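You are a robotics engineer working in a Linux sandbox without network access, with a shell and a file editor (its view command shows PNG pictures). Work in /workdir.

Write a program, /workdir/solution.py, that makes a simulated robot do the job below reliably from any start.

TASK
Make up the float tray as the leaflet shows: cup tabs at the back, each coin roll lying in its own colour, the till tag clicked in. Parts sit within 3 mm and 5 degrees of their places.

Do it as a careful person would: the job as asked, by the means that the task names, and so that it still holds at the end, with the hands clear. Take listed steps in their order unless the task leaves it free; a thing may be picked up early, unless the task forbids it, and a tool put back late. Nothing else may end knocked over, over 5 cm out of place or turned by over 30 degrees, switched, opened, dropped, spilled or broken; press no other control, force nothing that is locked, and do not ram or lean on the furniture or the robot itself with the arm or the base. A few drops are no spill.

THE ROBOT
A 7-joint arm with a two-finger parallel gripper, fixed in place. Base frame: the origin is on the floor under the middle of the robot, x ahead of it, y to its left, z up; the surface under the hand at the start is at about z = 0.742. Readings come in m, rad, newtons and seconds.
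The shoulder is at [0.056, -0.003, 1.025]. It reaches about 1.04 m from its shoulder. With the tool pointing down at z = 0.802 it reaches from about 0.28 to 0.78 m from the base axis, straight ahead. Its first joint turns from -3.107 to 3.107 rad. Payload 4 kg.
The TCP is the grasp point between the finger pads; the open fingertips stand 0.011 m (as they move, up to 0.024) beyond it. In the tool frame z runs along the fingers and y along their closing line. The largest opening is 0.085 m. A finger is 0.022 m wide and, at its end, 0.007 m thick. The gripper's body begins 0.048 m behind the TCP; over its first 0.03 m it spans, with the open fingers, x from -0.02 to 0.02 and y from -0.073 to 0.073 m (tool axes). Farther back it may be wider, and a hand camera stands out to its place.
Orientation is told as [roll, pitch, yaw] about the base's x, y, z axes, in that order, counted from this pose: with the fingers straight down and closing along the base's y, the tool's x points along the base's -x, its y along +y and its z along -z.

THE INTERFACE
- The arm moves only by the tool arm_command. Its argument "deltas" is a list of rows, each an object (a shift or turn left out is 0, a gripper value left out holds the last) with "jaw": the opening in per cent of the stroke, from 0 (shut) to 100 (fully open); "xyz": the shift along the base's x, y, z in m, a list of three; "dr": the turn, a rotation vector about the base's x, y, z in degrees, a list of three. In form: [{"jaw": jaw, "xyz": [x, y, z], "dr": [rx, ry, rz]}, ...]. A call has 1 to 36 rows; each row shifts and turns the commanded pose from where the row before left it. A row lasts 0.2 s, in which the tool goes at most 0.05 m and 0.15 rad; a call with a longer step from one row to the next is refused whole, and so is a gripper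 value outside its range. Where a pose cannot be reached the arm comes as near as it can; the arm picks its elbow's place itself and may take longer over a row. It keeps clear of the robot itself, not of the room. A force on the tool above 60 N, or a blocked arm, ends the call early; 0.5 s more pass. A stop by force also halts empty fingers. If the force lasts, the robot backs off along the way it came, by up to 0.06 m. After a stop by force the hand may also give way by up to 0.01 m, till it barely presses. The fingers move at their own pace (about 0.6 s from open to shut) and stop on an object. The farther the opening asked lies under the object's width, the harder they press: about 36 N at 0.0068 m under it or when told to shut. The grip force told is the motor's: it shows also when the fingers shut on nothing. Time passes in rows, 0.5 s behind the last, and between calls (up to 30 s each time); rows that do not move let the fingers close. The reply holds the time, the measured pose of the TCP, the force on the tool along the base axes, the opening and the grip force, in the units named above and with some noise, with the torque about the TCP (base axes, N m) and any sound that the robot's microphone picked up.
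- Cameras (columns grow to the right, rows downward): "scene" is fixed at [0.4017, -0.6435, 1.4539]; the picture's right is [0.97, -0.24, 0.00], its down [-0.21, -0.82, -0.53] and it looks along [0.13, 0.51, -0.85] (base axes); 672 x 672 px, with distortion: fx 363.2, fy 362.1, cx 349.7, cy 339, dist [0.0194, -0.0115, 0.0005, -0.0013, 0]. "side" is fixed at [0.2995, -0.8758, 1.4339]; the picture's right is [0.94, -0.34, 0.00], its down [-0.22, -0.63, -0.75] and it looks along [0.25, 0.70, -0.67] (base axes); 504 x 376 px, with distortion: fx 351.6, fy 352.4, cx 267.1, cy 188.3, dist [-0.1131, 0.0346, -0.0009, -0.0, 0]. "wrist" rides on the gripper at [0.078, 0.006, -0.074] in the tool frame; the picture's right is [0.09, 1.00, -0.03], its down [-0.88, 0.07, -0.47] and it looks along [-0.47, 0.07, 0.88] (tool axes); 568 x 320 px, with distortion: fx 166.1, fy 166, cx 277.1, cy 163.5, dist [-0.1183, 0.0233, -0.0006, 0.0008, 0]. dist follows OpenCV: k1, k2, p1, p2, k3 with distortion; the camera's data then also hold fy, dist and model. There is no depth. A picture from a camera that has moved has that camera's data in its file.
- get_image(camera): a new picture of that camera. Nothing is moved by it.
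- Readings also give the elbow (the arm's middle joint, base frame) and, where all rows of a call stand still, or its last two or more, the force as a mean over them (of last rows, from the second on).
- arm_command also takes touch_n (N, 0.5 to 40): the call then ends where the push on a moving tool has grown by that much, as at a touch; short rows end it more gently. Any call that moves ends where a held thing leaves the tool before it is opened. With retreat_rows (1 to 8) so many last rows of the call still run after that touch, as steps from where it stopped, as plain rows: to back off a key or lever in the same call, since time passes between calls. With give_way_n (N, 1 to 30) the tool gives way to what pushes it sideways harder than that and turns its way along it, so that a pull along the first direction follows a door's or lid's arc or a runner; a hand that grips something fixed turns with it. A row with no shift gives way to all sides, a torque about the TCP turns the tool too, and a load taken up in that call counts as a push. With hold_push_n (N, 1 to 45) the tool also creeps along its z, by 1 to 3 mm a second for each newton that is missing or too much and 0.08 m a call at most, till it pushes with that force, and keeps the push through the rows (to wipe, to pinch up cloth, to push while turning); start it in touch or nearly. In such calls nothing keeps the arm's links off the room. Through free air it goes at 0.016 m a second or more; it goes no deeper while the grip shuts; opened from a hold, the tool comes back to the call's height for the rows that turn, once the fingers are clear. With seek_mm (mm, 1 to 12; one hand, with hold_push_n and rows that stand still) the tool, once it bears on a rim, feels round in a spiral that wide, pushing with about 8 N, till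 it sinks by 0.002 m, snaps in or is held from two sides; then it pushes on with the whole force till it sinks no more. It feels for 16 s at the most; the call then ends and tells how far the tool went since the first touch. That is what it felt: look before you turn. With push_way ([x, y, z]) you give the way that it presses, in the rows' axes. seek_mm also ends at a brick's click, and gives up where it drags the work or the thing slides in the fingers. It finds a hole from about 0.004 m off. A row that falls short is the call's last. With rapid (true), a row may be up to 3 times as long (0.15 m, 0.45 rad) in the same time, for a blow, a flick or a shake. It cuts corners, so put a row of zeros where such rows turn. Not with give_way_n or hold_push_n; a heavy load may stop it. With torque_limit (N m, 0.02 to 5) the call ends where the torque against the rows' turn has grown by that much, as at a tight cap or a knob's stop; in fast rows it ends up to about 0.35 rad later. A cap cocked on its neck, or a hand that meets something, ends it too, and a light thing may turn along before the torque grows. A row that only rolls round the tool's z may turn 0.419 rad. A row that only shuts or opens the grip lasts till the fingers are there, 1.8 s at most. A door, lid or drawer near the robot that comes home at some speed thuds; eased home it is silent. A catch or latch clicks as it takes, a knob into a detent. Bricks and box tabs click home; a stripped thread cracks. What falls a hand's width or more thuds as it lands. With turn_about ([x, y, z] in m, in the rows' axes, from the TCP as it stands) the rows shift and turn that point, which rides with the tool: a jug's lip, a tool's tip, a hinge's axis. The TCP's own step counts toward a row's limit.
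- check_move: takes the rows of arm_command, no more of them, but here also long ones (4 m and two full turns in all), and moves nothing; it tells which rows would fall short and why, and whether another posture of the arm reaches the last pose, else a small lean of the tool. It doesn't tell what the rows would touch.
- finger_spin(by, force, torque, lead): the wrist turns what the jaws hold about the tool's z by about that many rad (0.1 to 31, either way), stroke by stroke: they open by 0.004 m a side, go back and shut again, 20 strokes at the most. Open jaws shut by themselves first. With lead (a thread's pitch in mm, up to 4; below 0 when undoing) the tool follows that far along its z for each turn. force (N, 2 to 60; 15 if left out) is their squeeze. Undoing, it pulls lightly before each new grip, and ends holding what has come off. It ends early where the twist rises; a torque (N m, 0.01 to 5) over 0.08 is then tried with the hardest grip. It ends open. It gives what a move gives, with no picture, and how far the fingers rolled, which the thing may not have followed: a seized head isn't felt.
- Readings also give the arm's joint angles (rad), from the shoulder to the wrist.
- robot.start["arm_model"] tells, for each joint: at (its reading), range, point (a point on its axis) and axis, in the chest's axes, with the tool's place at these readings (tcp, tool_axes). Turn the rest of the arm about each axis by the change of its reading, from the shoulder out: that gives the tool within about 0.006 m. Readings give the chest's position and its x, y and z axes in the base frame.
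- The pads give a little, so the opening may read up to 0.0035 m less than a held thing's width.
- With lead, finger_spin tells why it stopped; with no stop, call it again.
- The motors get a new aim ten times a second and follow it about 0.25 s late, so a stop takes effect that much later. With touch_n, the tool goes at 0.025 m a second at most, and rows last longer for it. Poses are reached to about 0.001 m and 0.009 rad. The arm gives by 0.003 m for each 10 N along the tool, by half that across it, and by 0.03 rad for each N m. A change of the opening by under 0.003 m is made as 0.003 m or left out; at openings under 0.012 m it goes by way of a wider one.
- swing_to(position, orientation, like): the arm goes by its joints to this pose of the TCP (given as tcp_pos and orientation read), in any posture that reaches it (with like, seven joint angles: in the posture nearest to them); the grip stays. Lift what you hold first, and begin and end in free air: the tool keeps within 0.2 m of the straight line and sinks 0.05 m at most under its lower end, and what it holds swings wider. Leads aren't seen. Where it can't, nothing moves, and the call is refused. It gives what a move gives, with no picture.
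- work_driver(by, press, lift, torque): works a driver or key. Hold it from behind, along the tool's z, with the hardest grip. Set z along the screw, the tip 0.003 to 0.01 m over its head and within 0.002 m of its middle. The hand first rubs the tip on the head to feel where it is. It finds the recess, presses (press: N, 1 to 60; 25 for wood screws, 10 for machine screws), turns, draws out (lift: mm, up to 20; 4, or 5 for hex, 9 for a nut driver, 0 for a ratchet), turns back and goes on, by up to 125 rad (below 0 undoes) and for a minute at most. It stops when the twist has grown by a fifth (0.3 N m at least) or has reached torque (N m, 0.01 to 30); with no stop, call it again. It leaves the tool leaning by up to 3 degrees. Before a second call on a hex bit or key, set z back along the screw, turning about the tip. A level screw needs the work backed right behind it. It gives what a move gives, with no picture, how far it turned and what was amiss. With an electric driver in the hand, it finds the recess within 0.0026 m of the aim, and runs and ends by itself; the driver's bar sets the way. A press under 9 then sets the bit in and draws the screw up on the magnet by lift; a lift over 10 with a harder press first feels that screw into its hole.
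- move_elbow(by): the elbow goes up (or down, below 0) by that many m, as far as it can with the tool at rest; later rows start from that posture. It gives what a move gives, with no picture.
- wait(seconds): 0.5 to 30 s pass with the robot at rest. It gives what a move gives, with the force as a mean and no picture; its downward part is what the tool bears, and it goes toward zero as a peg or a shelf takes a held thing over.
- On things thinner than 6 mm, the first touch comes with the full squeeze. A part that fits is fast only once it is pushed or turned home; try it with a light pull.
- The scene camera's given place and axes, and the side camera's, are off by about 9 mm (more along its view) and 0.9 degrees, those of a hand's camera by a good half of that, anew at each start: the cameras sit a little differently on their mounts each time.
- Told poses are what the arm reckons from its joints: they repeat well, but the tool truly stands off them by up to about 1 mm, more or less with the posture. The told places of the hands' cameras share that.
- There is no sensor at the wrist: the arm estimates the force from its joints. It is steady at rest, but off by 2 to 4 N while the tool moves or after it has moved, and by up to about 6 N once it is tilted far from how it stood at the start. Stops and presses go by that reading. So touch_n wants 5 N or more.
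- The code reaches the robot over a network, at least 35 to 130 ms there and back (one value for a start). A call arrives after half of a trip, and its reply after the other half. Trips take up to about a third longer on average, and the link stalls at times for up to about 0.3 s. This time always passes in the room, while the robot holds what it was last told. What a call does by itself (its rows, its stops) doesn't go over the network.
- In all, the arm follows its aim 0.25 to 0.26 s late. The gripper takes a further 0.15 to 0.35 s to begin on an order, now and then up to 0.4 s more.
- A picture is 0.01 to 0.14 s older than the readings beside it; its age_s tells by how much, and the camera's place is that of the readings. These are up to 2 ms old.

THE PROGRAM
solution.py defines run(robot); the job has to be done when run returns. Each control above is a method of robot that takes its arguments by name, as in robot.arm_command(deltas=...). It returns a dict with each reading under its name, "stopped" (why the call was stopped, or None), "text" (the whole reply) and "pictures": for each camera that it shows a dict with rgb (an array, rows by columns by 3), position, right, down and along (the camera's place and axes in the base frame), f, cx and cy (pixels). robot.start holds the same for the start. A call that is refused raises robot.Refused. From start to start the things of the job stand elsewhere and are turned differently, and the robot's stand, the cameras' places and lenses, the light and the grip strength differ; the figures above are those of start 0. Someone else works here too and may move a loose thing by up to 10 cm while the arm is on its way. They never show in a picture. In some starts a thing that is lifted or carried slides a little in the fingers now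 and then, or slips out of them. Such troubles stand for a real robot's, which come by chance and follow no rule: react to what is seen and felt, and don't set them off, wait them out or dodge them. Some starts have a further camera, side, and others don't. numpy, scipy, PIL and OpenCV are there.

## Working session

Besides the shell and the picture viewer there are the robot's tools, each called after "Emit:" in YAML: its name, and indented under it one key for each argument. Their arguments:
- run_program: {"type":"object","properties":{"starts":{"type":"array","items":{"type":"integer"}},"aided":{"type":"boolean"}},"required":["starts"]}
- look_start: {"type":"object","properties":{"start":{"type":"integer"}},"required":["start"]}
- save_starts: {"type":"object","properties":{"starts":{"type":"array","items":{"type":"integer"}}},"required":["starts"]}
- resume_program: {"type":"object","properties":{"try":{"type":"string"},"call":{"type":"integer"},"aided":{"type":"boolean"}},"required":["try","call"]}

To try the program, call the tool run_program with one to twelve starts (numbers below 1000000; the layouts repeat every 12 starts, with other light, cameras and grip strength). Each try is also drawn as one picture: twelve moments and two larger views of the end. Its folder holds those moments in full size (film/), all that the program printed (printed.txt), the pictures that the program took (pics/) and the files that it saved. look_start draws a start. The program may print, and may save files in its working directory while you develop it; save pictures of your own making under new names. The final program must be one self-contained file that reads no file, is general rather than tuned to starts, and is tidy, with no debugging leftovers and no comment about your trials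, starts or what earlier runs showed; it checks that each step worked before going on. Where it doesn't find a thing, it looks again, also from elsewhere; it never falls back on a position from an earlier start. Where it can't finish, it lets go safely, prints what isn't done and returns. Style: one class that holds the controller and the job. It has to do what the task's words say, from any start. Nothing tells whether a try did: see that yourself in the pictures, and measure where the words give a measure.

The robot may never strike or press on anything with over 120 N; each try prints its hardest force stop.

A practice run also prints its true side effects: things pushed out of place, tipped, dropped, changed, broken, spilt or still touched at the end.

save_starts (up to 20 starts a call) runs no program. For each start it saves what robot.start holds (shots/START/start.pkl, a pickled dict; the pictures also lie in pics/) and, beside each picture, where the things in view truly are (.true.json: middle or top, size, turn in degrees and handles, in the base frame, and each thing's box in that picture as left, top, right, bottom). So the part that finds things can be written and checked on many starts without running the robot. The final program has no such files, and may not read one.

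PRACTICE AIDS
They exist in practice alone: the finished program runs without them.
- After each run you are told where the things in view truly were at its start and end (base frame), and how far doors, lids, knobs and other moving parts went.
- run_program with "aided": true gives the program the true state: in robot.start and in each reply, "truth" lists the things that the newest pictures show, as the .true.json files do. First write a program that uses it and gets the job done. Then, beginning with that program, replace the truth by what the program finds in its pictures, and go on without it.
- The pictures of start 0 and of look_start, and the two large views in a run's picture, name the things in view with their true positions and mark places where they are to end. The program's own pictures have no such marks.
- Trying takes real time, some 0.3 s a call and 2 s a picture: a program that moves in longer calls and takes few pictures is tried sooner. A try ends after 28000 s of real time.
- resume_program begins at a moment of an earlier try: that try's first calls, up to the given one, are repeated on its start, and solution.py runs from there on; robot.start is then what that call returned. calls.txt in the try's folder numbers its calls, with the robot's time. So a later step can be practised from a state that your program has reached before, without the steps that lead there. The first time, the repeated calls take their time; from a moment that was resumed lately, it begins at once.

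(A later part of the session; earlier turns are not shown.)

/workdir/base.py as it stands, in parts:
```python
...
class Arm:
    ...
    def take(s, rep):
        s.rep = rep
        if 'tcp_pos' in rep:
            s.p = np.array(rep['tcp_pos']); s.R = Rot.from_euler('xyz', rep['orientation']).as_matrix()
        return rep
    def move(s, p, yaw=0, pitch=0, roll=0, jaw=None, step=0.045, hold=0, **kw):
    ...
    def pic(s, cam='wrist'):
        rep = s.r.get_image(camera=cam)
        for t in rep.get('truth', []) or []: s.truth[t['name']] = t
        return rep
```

View /workdir/v/m.png

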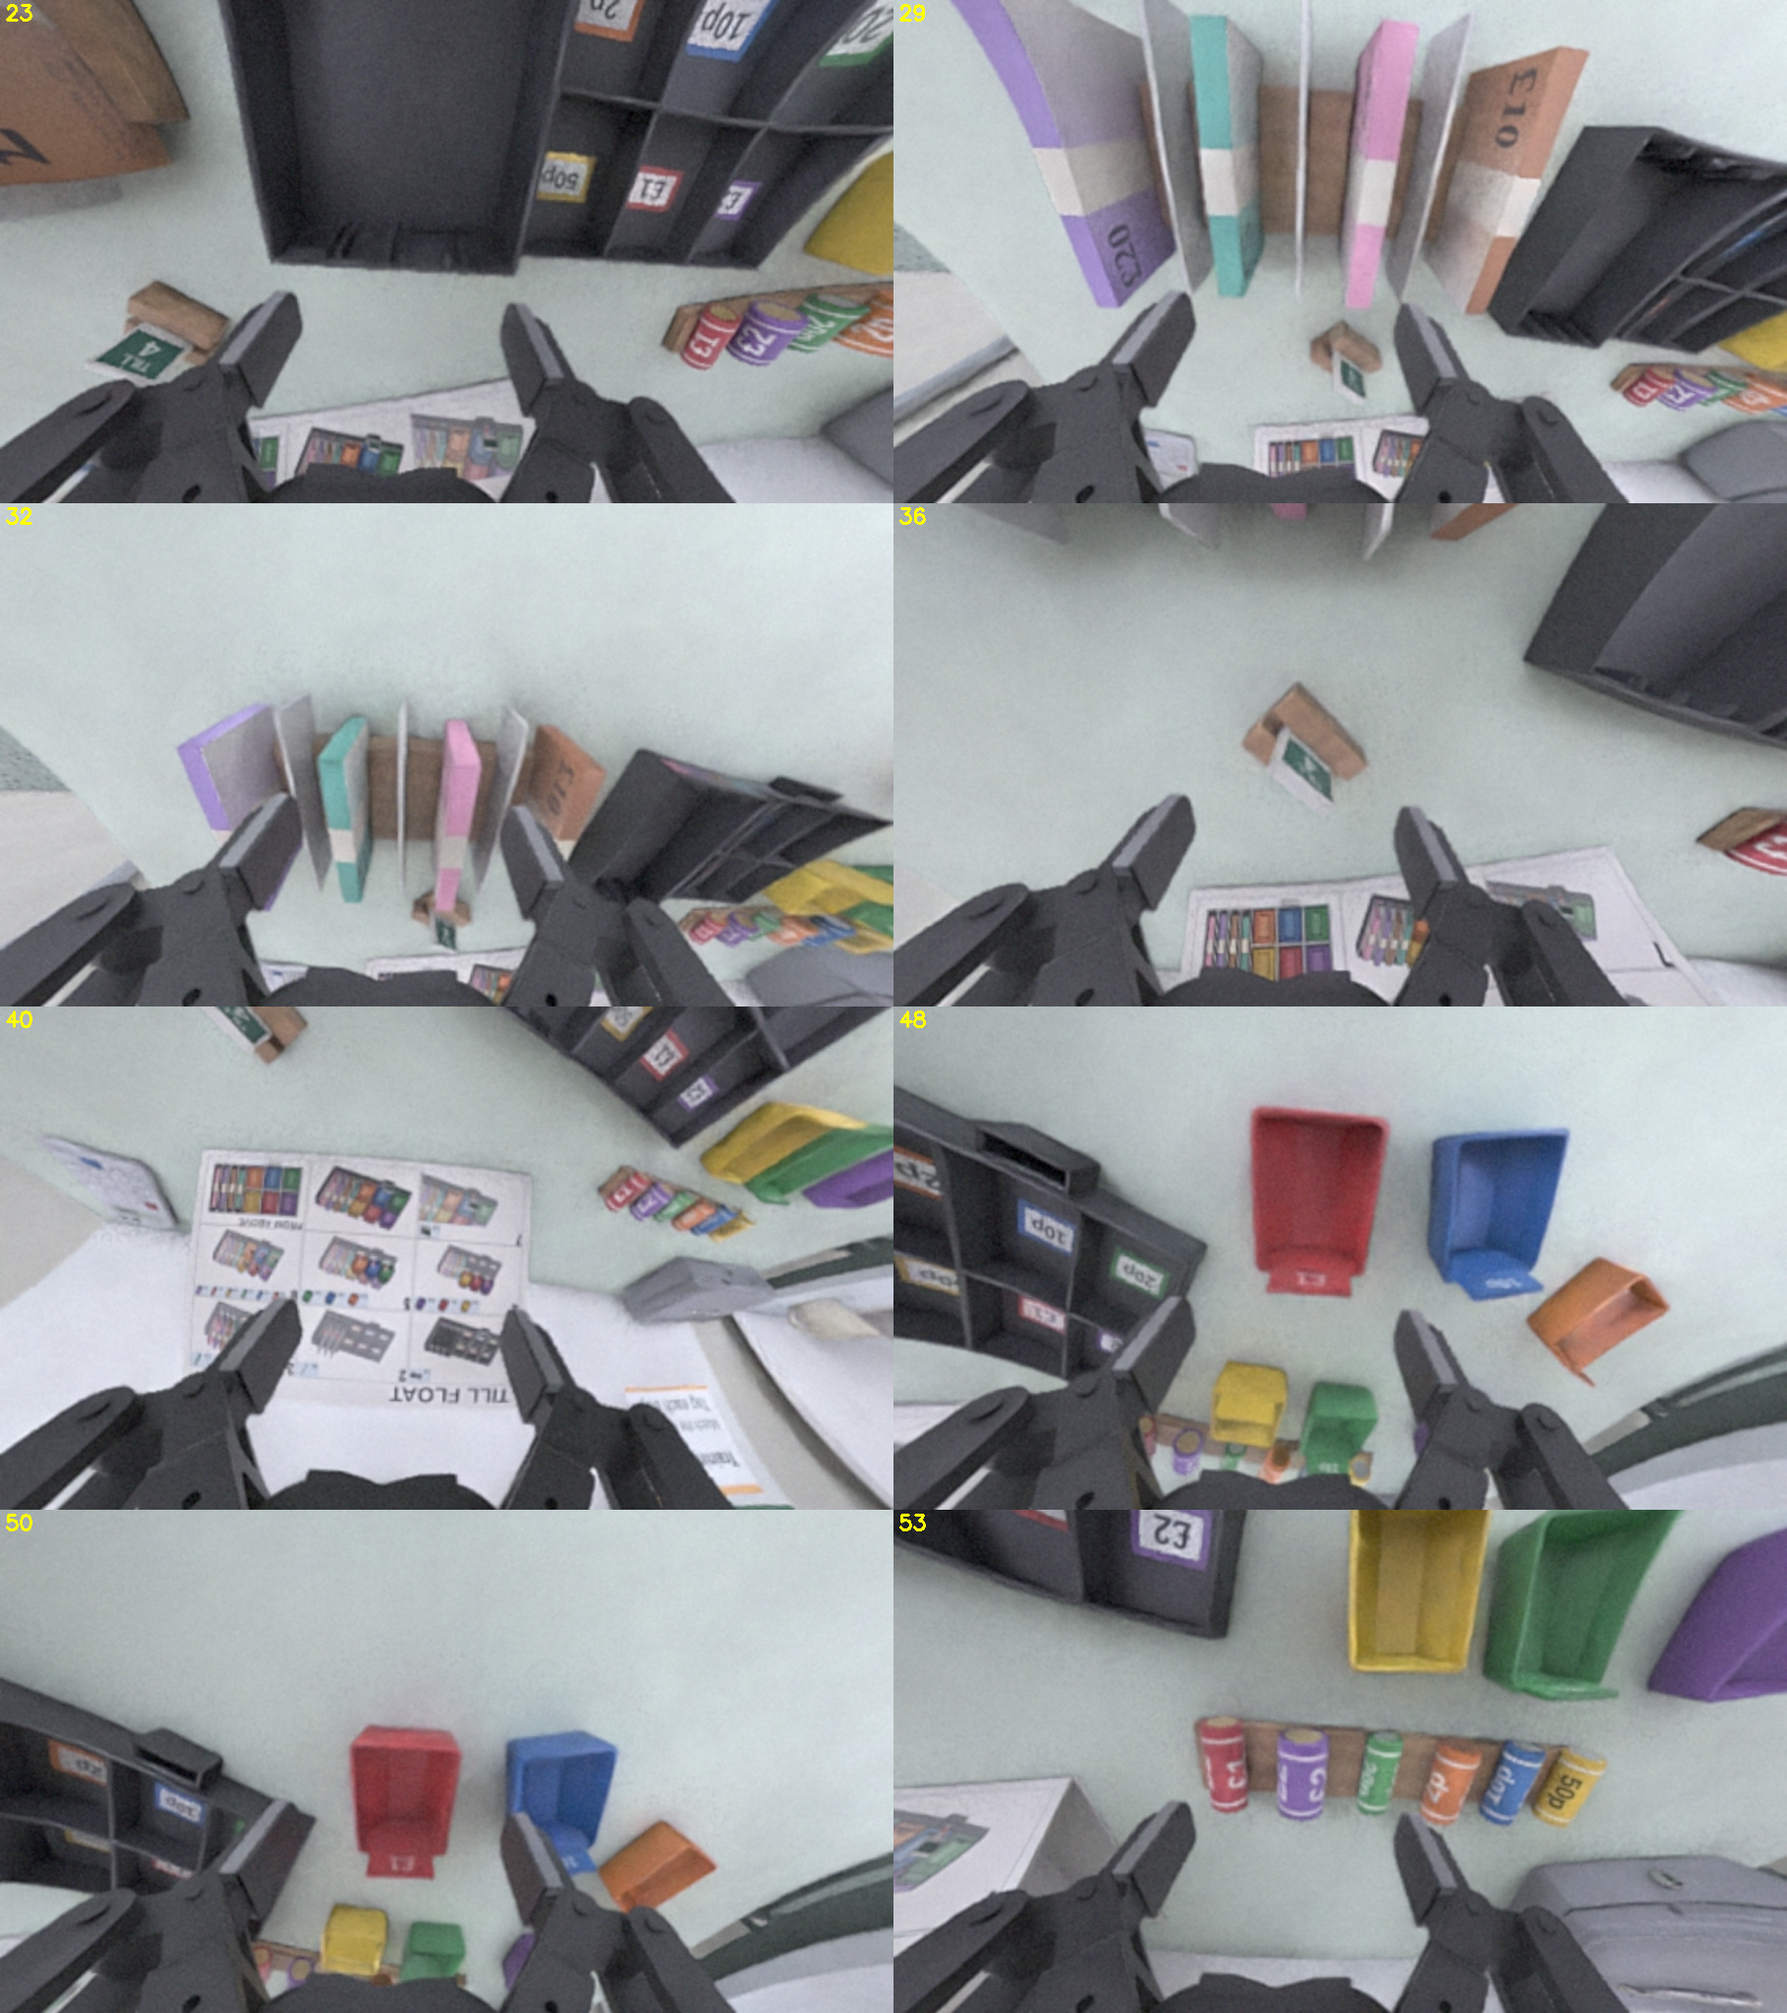

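```bash
cd /workdir && cat base.py > solution.py; cat >> solution.py <<'EOF'
def run(robot):
    a = Arm(robot)
    T = a.truth
    tr = T['float tray']; c = np.array(tr['centre']); z0 = tr['foot_top_z'][0]
    yw = tr['yaw'] + 90
    log = []
    def W(x, y, z):
        t = np.radians(yw)
        return [c[0] + x*np.cos(t) - y*np.sin(t), c[1] + x*np.sin(t) + y*np.cos(t), z0 + z]
    def shot(tag, p, *ar, **kw):
        r = a.move(p, *ar, hold=2, **kw)
        q = a.pic()
        print(len(log), tag, 'target', np.round(p, 4), ar, 'got', r['tcp_pos'], r['orientation'], r['joint angles'], r['gripper_width'], r['t'])
        log.append(dict(tag=tag, rep={k: v for k, v in r.items() if k != 'pictures'}, pic=q['pictures']['wrist'], truth=q['truth']))
    r = a.take(robot.swing_to(position=[0.47, -0.05, 1.03], orientation=[0, 0, np.pi], like=[0, 0.4, 0, 1.5, 0, 1.2, 0]))
    print(r['text']); a.cp = np.array([0.47, -0.05, 1.03]); a.cR = Rot.from_euler('z', np.pi).as_matrix()
    shot('survey', [0.47, -0.05, 1.03], 180)
    for j in (100, 70, 40, 20, 0):
        shot('fing', [0.33, -0.1, z0 + 0.08], 180, jaw=j)
    a.move([0.33, -0.1, z0 + 0.14], 180, jaw=100)
    shot('tray', W(-0.04, 0, 0.14), yw + 180)
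    shot('tray', W(-0.04, -0.09, 0.085), yw + 180)
    shot('tray', W(-0.10, -0.09, 0.07), yw + 180)
    shot('tray', W(0.02, -0.09, 0.07), yw + 180)
    shot('tray', W(-0.04, 0.06, 0.075), yw + 180)
    shot('tray', W(-0.16, 0.06, 0.05), yw + 180)
    shot('tray', W(-0.19, 0.06, 0.04), yw + 180)
    a.move(W(-0.12, 0.0, 0.14), yw + 180)
    shot('tray', W(0, 0.06, 0.16), yw + 90)
    shot('tray', W(-0.09, 0.1, 0.075), yw + 90)
    shot('tray', W(-0.05, -0.03, 0.07), yw + 90)
    shot('tray', W(0.05, -0.03, 0.07), yw + 90)
    a.move(W(0, 0.0, 0.14), yw + 90)
    shot('tray', W(0.05, 0, 0.14), yw + 20)
    shot('tray', W(-0.05, 0, 0.08), yw + 20)
    shot('tray', W(0.10, -0.08, 0.07), yw + 10)
    a.move(W(0.05, -0.08, 0.2), 10)
    for (x, y, z) in [(0.76, -0.25, 0.16), (0.76, -0.37, 0.16), (0.80, -0.25, 0.26), (0.80, -0.37, 0.26)]:
        shot('leaf', [x, y, z0 + z], 0, -35, touch_n=8) if 0 else None
    a.move(W(0, 0.0, 0.16), yw + 120)
    shot('tray', W(0, -0.06, 0.16), yw + 270)
    shot('tray', W(-0.09, 0.02, 0.06), yw + 270)
    a.move(W(0, 0.0, 0.16), yw + 180)
    shot('tray', W(-0.08, 0, 0.12), yw + 180, 28)
    shot('tray', W(0, 0.04, 0.14), yw + 180, 0, 25)
    shot('tray', W(0, -0.04, 0.14), yw + 180, 0, -25)
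    b = (np.array(T['ten pound note bundle']['centre']) + np.array(T['twenty pound note bundle']['centre'])) / 2
    by = T['ten pound note bundle']['yaw']
    a.move(W(0, -0.04, 0.18), 180)
    shot('rack', [b[0], b[1], z0 + 0.22], by + 180)
    for dy in (-0.07, 0, 0.07):
        shot('rack', [b[0] - 0.05, b[1] + dy, z0 + 0.125], by + 180)
    a.move([b[0], b[1] + 0.07, z0 + 0.15], by + 180)
    shot('tag', [0.60, -0.36, z0 + 0.12], 180)
    shot('tag', [0.62, -0.30, z0 + 0.12], 90)
    shot('tag', [0.64, -0.34, z0 + 0.11], 20)
    a.move([0.55, -0.2, z0 + 0.2], 120)
    shot('cups', [0.52, 0.22, z0 + 0.2], 180)
    b = np.array(T['one pound coin cup']['centre'])
    shot('cup', [b[0] - 0.04, b[1], z0 + 0.08], 180)
    shot('cup', [b[0], b[1] + 0.03, z0 + 0.08], 90)
    shot('cup', [b[0] + 0.04, b[1] - 0.02, z0 + 0.08], 90)
    shot('cup', [b[0] + 0.02, b[1], z0 + 0.08], 180)
    shot('cup', [b[0] - 0.04, b[1] - 0.0, z0 + 0.08], 270)
    b = np.array(T['two pound coin roll']['centre'])
    shot('roll', [b[0] - 0.05, b[1], z0 + 0.09], 180)
    shot('roll', [b[0] - 0.02, b[1], z0 + 0.07], 180, 18)
    a.pic('scene'); a.pic('side')
    pickle.dump(log, open('log.pkl', 'wb'))
    seen = set()
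    for l in log:
        for t in l['truth']:
            k = (t['name'], tuple(t['centre']))
            if k not in seen and ('tag' in k[0] or 'divider' in k[0] or 'coin' not in k[0]): print(t)
            seen.add(k)
EOF
```

```text
(no output)
```

Emit:
run_program:
  starts: [5]
  aided: true

```text
start 5: the program ran to its end; ended at 114 s after 92 calls; force stops 0; side effects: none; picture: runs/004_start5/film.png
truly, at the start (base frame, m): float tray middle [0.559, -0.082, 0.771], turned -89.0 degrees; two pound coin cup middle [0.637, 0.134, 0.773], turned -93.0 degrees; two pound coin roll middle [0.783, 0.148, 0.77], turned 83.0 degrees; one pound coin cup middle [0.481, 0.179, 0.773], turned -78.0 degrees; one pound coin roll middle [0.753, -0.008, 0.767], turned -98.0 degrees; fifty pence coin cup middle [0.486, 0.373, 0.773], turned 51.0 degrees; fifty pence coin roll middle [0.795, 0.253, 0.769], turned 83.0 degrees; twenty pence coin cup middle [0.709, 0.322, 0.773], turned 55.0 degrees; twenty pence coin roll middle [0.777, 0.098, 0.766], turned 83.0 degrees; ten pence coin cup middle [0.662, 0.222, 0.773], turned -92.0 degrees; ten pence coin roll middle [0.789, 0.201, 0.768], turned -99.0 degrees; two pence coin cup middle [0.543, 0.265, 0.773], turned -120.0 degrees; two pence coin roll middle [0.77, 0.043, 0.769], turned 83.0 degrees; five pound note bundle middle [0.479, -0.476, 0.79], turned 14.0 degrees; ten pound note bundle middle [0.443, -0.33, 0.792], turned 14.0 degrees; twenty pound note bundle middle [0.498, -0.549, 0.794], turned 14.0 degrees
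truly, at the end (base frame, m): float tray middle [0.559, -0.082, 0.771], turned -89.0 degrees; two pound coin cup middle [0.637, 0.134, 0.773], turned -93.0 degrees; two pound coin roll middle [0.783, 0.148, 0.77], turned 83.0 degrees; one pound coin cup middle [0.481, 0.179, 0.773], turned -78.0 degrees; one pound coin roll middle [0.753, -0.008, 0.767], turned -98.0 degrees; fifty pence coin cup middle [0.486, 0.373, 0.773], turned 51.0 degrees; fifty pence coin roll middle [0.795, 0.253, 0.769], turned 83.0 degrees; twenty pence coin cup middle [0.709, 0.322, 0.773], turned 55.0 degrees; twenty pence coin roll middle [0.777, 0.098, 0.766], turned 83.0 degrees; ten pence coin cup middle [0.662, 0.222, 0.773], turned -92.0 degrees; ten pence coin roll middle [0.789, 0.201, 0.768], turned -99.0 degrees; two pence coin cup middle [0.543, 0.265, 0.773], turned -120.0 degrees; two pence coin roll middle [0.77, 0.043, 0.769], turned 83.0 degrees; five pound note bundle middle [0.479, -0.476, 0.79], turned 14.0 degrees; ten pound note bundle middle [0.443, -0.33, 0.792], turned 14.0 degrees; twenty pound note bundle middle [0.498, -0.549, 0.794], turned 14.0 degrees
307] 0.0853 77.9
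28 rack target [ 0.4205 -0.3695  0.872 ] (194.0,) got [0.4219, -0.3678, 0.872] [0.0, 0.0, -2.901] [-0.597, 0.665, 0.33, 1.524, -0.241, 0.991, 1.234] 0.0853 79.4
29 tag target [ 0.6   -0.36   0.867] (180,) got [0.6013, -0.3582, 0.8663] [-0.002, 0.001, 3.141] [-0.445, 0.981, 0.382, 0.892, -0.328, 1.316, 0.749] 0.0853 82.1
30 tag target [ 0.62  -0.3    0.867] (90,) got [0.622, -0.2983, 0.867] [0.004, -0.002, 1.567] [-0.22, 0.995, 0.696, 0.972, -0.585, 1.347, -0.778] 0.0853 85.6
31 tag target [ 0.64  -0.34   0.857] (20,) got [0.6417, -0.3376, 0.8562] [0.004, 0.002, 0.351] [-0.272, 1.138, 0.888, 0.749, -0.785, 1.491, -1.96] 0.0853 88.4
32 cups target [0.52  0.22  0.947] (180,) got [0.5218, 0.2228, 0.9462] [-0.002, 0.002, 3.14] [0.653, 0.569, 0.342, 1.429, -0.199, 1.175, -0.288] 0.0853 94.8
33 cup target [0.441 0.179 0.827] (180,) got [0.4424, 0.1815, 0.8263] [-0.002, 0.002, 3.138] [0.639, 0.571, 0.284, 1.906, -0.243, 0.695, -0.213] 0.0853 96.7
34 cup target [0.481 0.209 0.827] (90,) got [0.4827, 0.2112, 0.8267] [-0.004, 0.0, 1.571] [0.915, 0.73, 0.716, 1.745, -0.595, 0.892, -1.51] 0.0853 100.2
35 cup target [0.521 0.159 0.827] (90,) got [0.5218, 0.1612, 0.8263] [-0.004, 0.0, 1.571] [0.766, 0.756, 0.702, 1.684, -0.59, 0.92, -1.401] 0.0853 101.7
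36 cup target [0.501 0.179 0.827] (180,) got [0.502, 0.1813, 0.8266] [0.0, 0.003, 3.137] [0.576, 0.661, 0.29, 1.716, -0.244, 0.799, -0.18] 0.0853 105.2
37 cup target [0.441 0.179 0.827] (270,) got [0.4414, 0.182, 0.8265] [0.004, 0.002, -1.573] [0.34, 0.571, -0.145, 1.897, 0.124, 0.681, 1.011] 0.0853 108.7
38 roll target [0.733 0.148 0.837] (180,) got [0.7336, 0.1501, 0.8361] [0.0, -0.002, 3.14] [0.288, 1.136, 0.265, 0.627, -0.243, 1.4, -0.133] 0.0853 112.2
39 roll target [0.763 0.148 0.817] (180, 18) got [0.7633, 0.1505, 0.8163] [-0.002, 0.309, 3.141] [0.412, 0.998, 0.393, 1.089, -0.356, 0.808, -0.031] 0.0853 113.9
{'name': 'float tray', 'centre': [0.559, -0.082, 0.771], 'size': [0.327, 0.196, 0.049], 'yaw': -89.0, 'tilt': 0, 'foot_top_z': [0.747, 0.795]}
{'name': 'five pound note bundle', 'centre': [0.479, -0.476, 0.79], 'size': [0.135, 0.015, 0.07], 'yaw': 14.0, 'tilt': 0, 'foot_top_z': [0.755, 0.825]}
{'name': 'ten pound note bundle', 'centre': [0.443, -0.33, 0.792], 'size': [0.142, 0.015, 0.074], 'yaw': 14.0, 'tilt': 0, 'foot_top_z': [0.755, 0.83]}
{'name': 'twenty pound note bundle', 'centre': [0.498, -0.549, 0.794], 'size': [0.15, 0.015, 0.079], 'yaw': 14.0, 'tilt': 0, 'foot_top_z': [0.755, 0.834]}
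```

```bash
cd /workdir; ls runs/*start5; cut -c1-200 runs/*start5/printed.txt | head -24
```

```text
calls.txt
film
film.png
log.pkl
pics
printed.txt
solution.py
t: 7.4
tcp_pos: [0.4696, -0.05, 1.0301]
orientation: [0.005, 0.002, -3.14]
contact_force: [1.9, 0.2, 0.3]
wrist_torque: [-0.1, 0.22, 0.09]
gripper_width: 0.0853
grip_force: 0.0
joint angles: [-0.075, 0.265, 0.061, 1.599, -0.012, 1.274, 0.138]
elbow: [0.17, -0.0141, 1.431]
chest position: [-0.0001, 0.0001, 1.0248]
chest axes: [[1.0, 0.0, 0.0], [0.0, 1.0, 0.0], [0.0, 0.0, 1.0]]
0 survey target [ 0.47 -0.05  1.03] (180,) got [0.4696, -0.0499, 1.0303] [0.005, 0.004, -3.14] [-0.073, 0.265, 0.061, 1.6, -0.012, 1.274, 0.14] 0.0853 8.6
1 fing target [ 0.33  -0.1    0.827] (180,) got [0.3299, -0.1, 0.8279] [0.004, 0.0, -3.14] [-0.291, 0.356, 0.08, 2.325, -0.058, 0.461, 0.421] 0.0853 10.9
2 fing target [ 0.33  -0.1    0.827] (180,) got [0.3298, -0.1, 0.8269] [0.004, 0.0, -3.14] [-0.293, 0.36, 0.08, 2.325, -0.058, 0.457, 0.421] 0.0592 12.6
3 fing target [ 0.33  -0.1    0.827] (180,) got [0.3298, -0.1, 0.8269] [0.004, 0.0, -3.14] [-0.293, 0.36, 0.08, 2.325, -0.058, 0.457, 0.421] 0.0345 14.3
4 fing target [ 0.33  -0.1    0.827] (180,) got [0.3298, -0.1, 0.8269] [0.004, 0.0, -3.14] [-0.293, 0.36, 0.08, 2.325, -0.058, 0.457, 0.421] 0.0173 16.0
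5 fing target [ 0.33  -0.1    0.827] (180,) got [0.3298, -0.1, 0.8269] [0.004, 0.0, -3.14] [-0.293, 0.36, 0.08, 2.325, -0.058, 0.457, 0.421] 0.0 17.7
6 tray target [ 0.519  -0.0827  0.887 ] (181.0,) got [0.5194, -0.0823, 0.8865] [-0.002, 0.0, -3.122] [-0.161, 0.539, 0.03, 1.679, -0.021, 0.923, 0.218] 0.0853 20.8
7 tray target [ 0.5206 -0.1727  0.832 ] (181.0,) got [0.5208, -0.1723, 0.8324] [-0.002, 0.0, -3.122] [-0.342, 0.668, 0.03, 1.648, -0.026, 0.827, 0.403] 0.0853 22.4
8 tray target [ 0.4606 -0.1737  0.817 ] (181.0,) got [0.4605, -0.1736, 0.8178] [0.0, 0.002, -3.122] [-0.396, 0.602, 0.023, 1.859, -0.023, 0.681, 0.452] 0.0853 23.9
9 tray target [ 0.5806 -0.1716  0.817 ] (181.0,) got [0.5808, -0.171, 0.8174] [-0.002, 0.0, -3.122] [-0.302, 0.792, 0.031, 1.438, -0.031, 0.911, 0.363] 0.0853 25.6
10 tray target [ 0.518  -0.0227  0.822 ] (181.0,) got [0.5176, -0.022, 0.8229] [-0.002, 0.0, -3.122] [-0.026, 0.627, 0.037, 1.778, -0.033, 0.737, 0.101] 0.0853 27.5
11 tray target [ 0.398  -0.0248  0.797 ] (181.0,) got [0.3976, -0.0245, 0.7979] [-0.002, 0.002, -3.122] [-0.059, 0.508, 0.024, 2.196, -0.031, 0.436, 0.127] 0.0853 29.2
12 tray target [ 0.368  -0.0253  0.787 ] (181.0,) got [0.3673, -0.025, 0.7873] [-0.002, 0.0, -3.122] [-0.072, 0.504, 0.019, 2.297, -0.031, 0.34, 0.136] 0.0853 30.5
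```

Emit:
save_starts:
  starts: [12,13,14,15,16,17,18,19,20,21,22,23,24,29,36,41,48,53,60,65]

```text
shots/12: start.pkl, pics/000_scene.true.json, pics/000_wrist.true.json, pics/000_side.true.json
shots/13: start.pkl, pics/000_scene.true.json, pics/000_wrist.true.json, pics/000_side.true.json
shots/14: start.pkl, pics/000_scene.true.json, pics/000_wrist.true.json, pics/000_side.true.json
shots/15: start.pkl, pics/000_scene.true.json, pics/000_wrist.true.json, pics/000_side.true.json
shots/16: start.pkl, pics/000_scene.true.json, pics/000_wrist.true.json, pics/000_side.true.json
shots/17: start.pkl, pics/000_scene.true.json, pics/000_wrist.true.json, pics/000_side.true.json
shots/18: start.pkl, pics/000_scene.true.json, pics/000_wrist.true.json, pics/000_side.true.json
shots/19: start.pkl, pics/000_scene.true.json, pics/000_wrist.true.json, pics/000_side.true.json
shots/20: start.pkl, pics/000_scene.true.json, pics/000_wrist.true.json, pics/000_side.true.json
shots/21: start.pkl, pics/000_scene.true.json, pics/000_wrist.true.json, pics/000_side.true.json
shots/22: start.pkl, pics/000_scene.true.json, pics/000_wrist.true.json, pics/000_side.true.json
shots/23: start.pkl, pics/000_scene.true.json, pics/000_wrist.true.json, pics/000_side.true.json
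shots/24: start.pkl, pics/000_scene.true.json, pics/000_wrist.true.json, pics/000_side.true.json
shots/29: start.pkl, pics/000_scene.true.json, pics/000_wrist.true.json, pics/000_side.true.json
shots/36: start.pkl, pics/000_scene.true.json, pics/000_wrist.true.json, pics/000_side.true.json
shots/41: start.pkl, pics/000_scene.true.json, pics/000_wrist.true.json, pics/000_side.true.json
shots/48: start.pkl, pics/000_scene.true.json, pics/000_wrist.true.json, pics/000_side.true.json
shots/53: start.pkl, pics/000_scene.true.json, pics/000_wrist.true.json, pics/000_side.true.json
shots/60: start.pkl, pics/000_scene.true.json, pics/000_wrist.true.json, pics/000_side.true.json
shots/65: start.pkl, pics/000_scene.true.json, pics/000_wrist.true.json, pics/000_side.true.json
```

```bash
cd /workdir && cat > lm.py <<'EOF'
import sys,cv2,numpy as np,glob,pickle
run,cols,sc=sys.argv[1],int(sys.argv[2]),float(sys.argv[3])
L=pickle.load(open(glob.glob(f'runs/{run}*')[0]+'/log.pkl','rb'))
ims=[]
for n in sys.argv[4:]:
    im=cv2.resize(L[int(n)]['pic']['rgb'][...,::-1],None,fx=sc,fy=sc,interpolation=cv2.INTER_CUBIC)
    im=(255*(im/255.)**0.7).astype(np.uint8)
    cv2.putText(im,n,(5,20),0,0.7,(0,255,255),2)
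    ims.append(im)
while len(ims)%cols: ims.append(ims[0]*0)
cv2.imwrite('v/m.png',np.vstack([np.hstack(ims[i:i+cols]) for i in range(0,len(ims),cols)]))
EOF
python3 lm.py 004 2 1.5 3 5 8 12 14 15 27 35
python3 - <<'EOF'
import json,pickle,glob,numpy as np,cv2
ims=[]
for i in list(range(25))+[29,36,41,48,53,60,65]:
    s=pickle.load(open(f'shots/{i}/start.pkl','rb'))
    T={}
    for f in glob.glob(f'shots/{i}/pics/*.true.json'):
        for t in json.load(open(f))['things']: T[t['name']]=t
    t=T['float tray'];w=s['pictures']['wrist']
    if i>=12 or i in(0,5): print(i,t['centre'],t['size'],t['yaw'],w['f'],w['rgb'].shape,len(s['pictures']),[ (T[n]['centre'][:2],T[n]['yaw']) for n in T if 'bundle' in n][:3])
    c=s['pictures']['scene']
    # virtual camera looking at the leaflet
    P=np.array([0.85,-0.2,0.86]); z=P-c['position']; d=np.linalg.norm(z); z/=d
    x=np.cross(z,[0,0,1]);x/=np.linalg.norm(x);y=np.cross(z,x)
    u,v=np.meshgrid(np.arange(240)-120,np.arange(240)-120)
    n=np.array([0.6,0,0.8])
    D=P+u[...,None]*np.array([0,-1,0])*0.0026-v[...,None]*n*0.002-c['position']
    Rm=np.array([c['right'],c['down'],c['along']])
    uv,_=cv2.projectPoints((D.reshape(-1,3)@Rm.T),np.zeros(3),np.zeros(3),np.array([[c['f'],0,c['cx']],[0,c['fy'],c['cy']],[0,0,1]]),c['dist'])
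    uv=uv.reshape(240,240,2).astype(np.float32)
    im=cv2.remap(c['rgb'][...,::-1],uv[...,0],uv[...,1],cv2.INTER_CUBIC); cv2.putText(im,str(i),(5,20),0,0.7,(0,255,255),2);ims.append(im)
cv2.imwrite('v/l.png',np.vstack([np.hstack(ims[i:i+8]) for i in range(0,32,8)]))
EOF
```

```text
0 [0.55, -0.121, 0.765] [0.311, 0.187, 0.046] -111.0 166.1 (320, 568, 3) 3 [([0.425, -0.487], -11.0), ([0.452, -0.346], -11.0), ([0.412, -0.557], -11.0)]
5 [0.559, -0.082, 0.771] [0.327, 0.196, 0.049] -89.0 191.9 (320, 568, 3) 3 [([0.479, -0.476], 14.0), ([0.443, -0.33], 14.0), ([0.498, -0.549], 14.0)]
12 [0.55, -0.121, 0.765] [0.311, 0.187, 0.046] -111.0 176.5 (320, 568, 3) 3 [([0.425, -0.487], -11.0), ([0.452, -0.346], -11.0), ([0.412, -0.557], -11.0)]
13 [0.527, -0.038, 0.757] [0.298, 0.179, 0.044] -100.0 151.2 (320, 568, 3) 3 [([0.506, -0.364], -9.0), ([0.528, -0.228], -9.0), ([0.495, -0.432], -9.0)]
14 [0.57, -0.156, 0.76] [0.324, 0.194, 0.048] -105.0 160.4 (320, 568, 3) 3 [([0.476, -0.505], -16.0), ([0.517, -0.361], -16.0), ([0.455, -0.577], -16.0)]
15 [0.566, 0.005, 0.774] [0.325, 0.195, 0.048] -86.0 178.7 (320, 568, 3) 3 [([0.474, -0.365], 0.0), ([0.474, -0.215], 0.0), ([0.474, -0.44], 0.0)]
16 [0.54, -0.043, 0.77] [0.302, 0.181, 0.045] -72.0 132.9 (320, 568, 3) 3 [([0.559, -0.417], 7.0), ([0.543, -0.279], 7.0), ([0.568, -0.486], 7.0)]
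17 [0.559, -0.082, 0.771] [0.327, 0.196, 0.049] -89.0 176.5 (320, 568, 3) 3 [([0.479, -0.476], 14.0), ([0.443, -0.33], 14.0), ([0.498, -0.549], 14.0)]
18 [0.549, -0.011, 0.773] [0.326, 0.196, 0.048] -81.0 152.5 (320, 568, 3) 3 [([0.521, -0.379], -13.0), ([0.554, -0.233], -13.0), ([0.504, -0.453], -13.0)]
19 [0.542, -0.054, 0.758] [0.307, 0.184, 0.046] -98.0 172.6 (320, 568, 3) 3 [([0.526, -0.396], -20.0), ([0.574, -0.263], -20.0), ([0.501, -0.462], -20.0)]
20 [0.579, -0.014, 0.761] [0.281, 0.169, 0.042] -88.0 181.3 (320, 568, 3) 3 [([0.455, -0.35], -1.0), ([0.457, -0.22], -1.0), ([0.454, -0.415], -1.0)]
21 [0.562, -0.128, 0.759] [0.319, 0.191, 0.047] -104.0 141.0 (320, 568, 3) 3 [([0.435, -0.481], -8.0), ([0.456, -0.336], -8.0), ([0.424, -0.554], -8.0)]
22 [0.551, 0.022, 0.763] [0.319, 0.192, 0.047] -90.0 144.5 (320, 568, 3) 3 [([0.515, -0.33], 15.0), ([0.477, -0.187], 15.0), ([0.534, -0.401], 15.0)]
23 [0.533, -0.081, 0.757] [0.319, 0.192, 0.047] -75.0 160.7 (320, 568, 3) 3 [([0.476, -0.473], -6.0), ([0.491, -0.326], -6.0), ([0.468, -0.546], -6.0)]
24 [0.55, -0.121, 0.765] [0.311, 0.187, 0.046] -111.0 131.2 (320, 568, 3) 3 [([0.425, -0.487], -11.0), ([0.452, -0.346], -11.0), ([0.412, -0.557], -11.0)]
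29 [0.559, -0.082, 0.771] [0.327, 0.196, 0.049] -89.0 190.6 (320, 568, 3) 3 [([0.479, -0.476], 14.0), ([0.443, -0.33], 14.0), ([0.498, -0.549], 14.0)]
36 [0.55, -0.121, 0.765] [0.311, 0.187, 0.046] -111.0 157.5 (320, 568, 3) 3 [([0.425, -0.487], -11.0), ([0.452, -0.346], -11.0), ([0.412, -0.557], -11.0)]
41 [0.559, -0.082, 0.771] [0.327, 0.196, 0.049] -89.0 181.4 (320, 568, 3) 3 [([0.479, -0.476], 14.0), ([0.443, -0.33], 14.0), ([0.498, -0.549], 14.0)]
48 [0.55, -0.121, 0.765] [0.311, 0.187, 0.046] -111.0 168.7 (320, 568, 3) 3 [([0.425, -0.487], -11.0), ([0.452, -0.346], -11.0), ([0.412, -0.557], -11.0)]
53 [0.559, -0.082, 0.771] [0.327, 0.196, 0.049] -89.0 240.5 (320, 568, 3) 3 [([0.479, -0.476], 14.0), ([0.443, -0.33], 14.0), ([0.498, -0.549], 14.0)]
60 [0.55, -0.121, 0.765] [0.311, 0.187, 0.046] -111.0 146.4 (320, 568, 3) 3 [([0.425, -0.487], -11.0), ([0.452, -0.346], -11.0), ([0.412, -0.557], -11.0)]
65 [0.559, -0.082, 0.771] [0.327, 0.196, 0.049] -89.0 134.6 (320, 568, 3) 3 [([0.479, -0.476], 14.0), ([0.443, -0.33], 14.0), ([0.498, -0.549], 14.0)]
```

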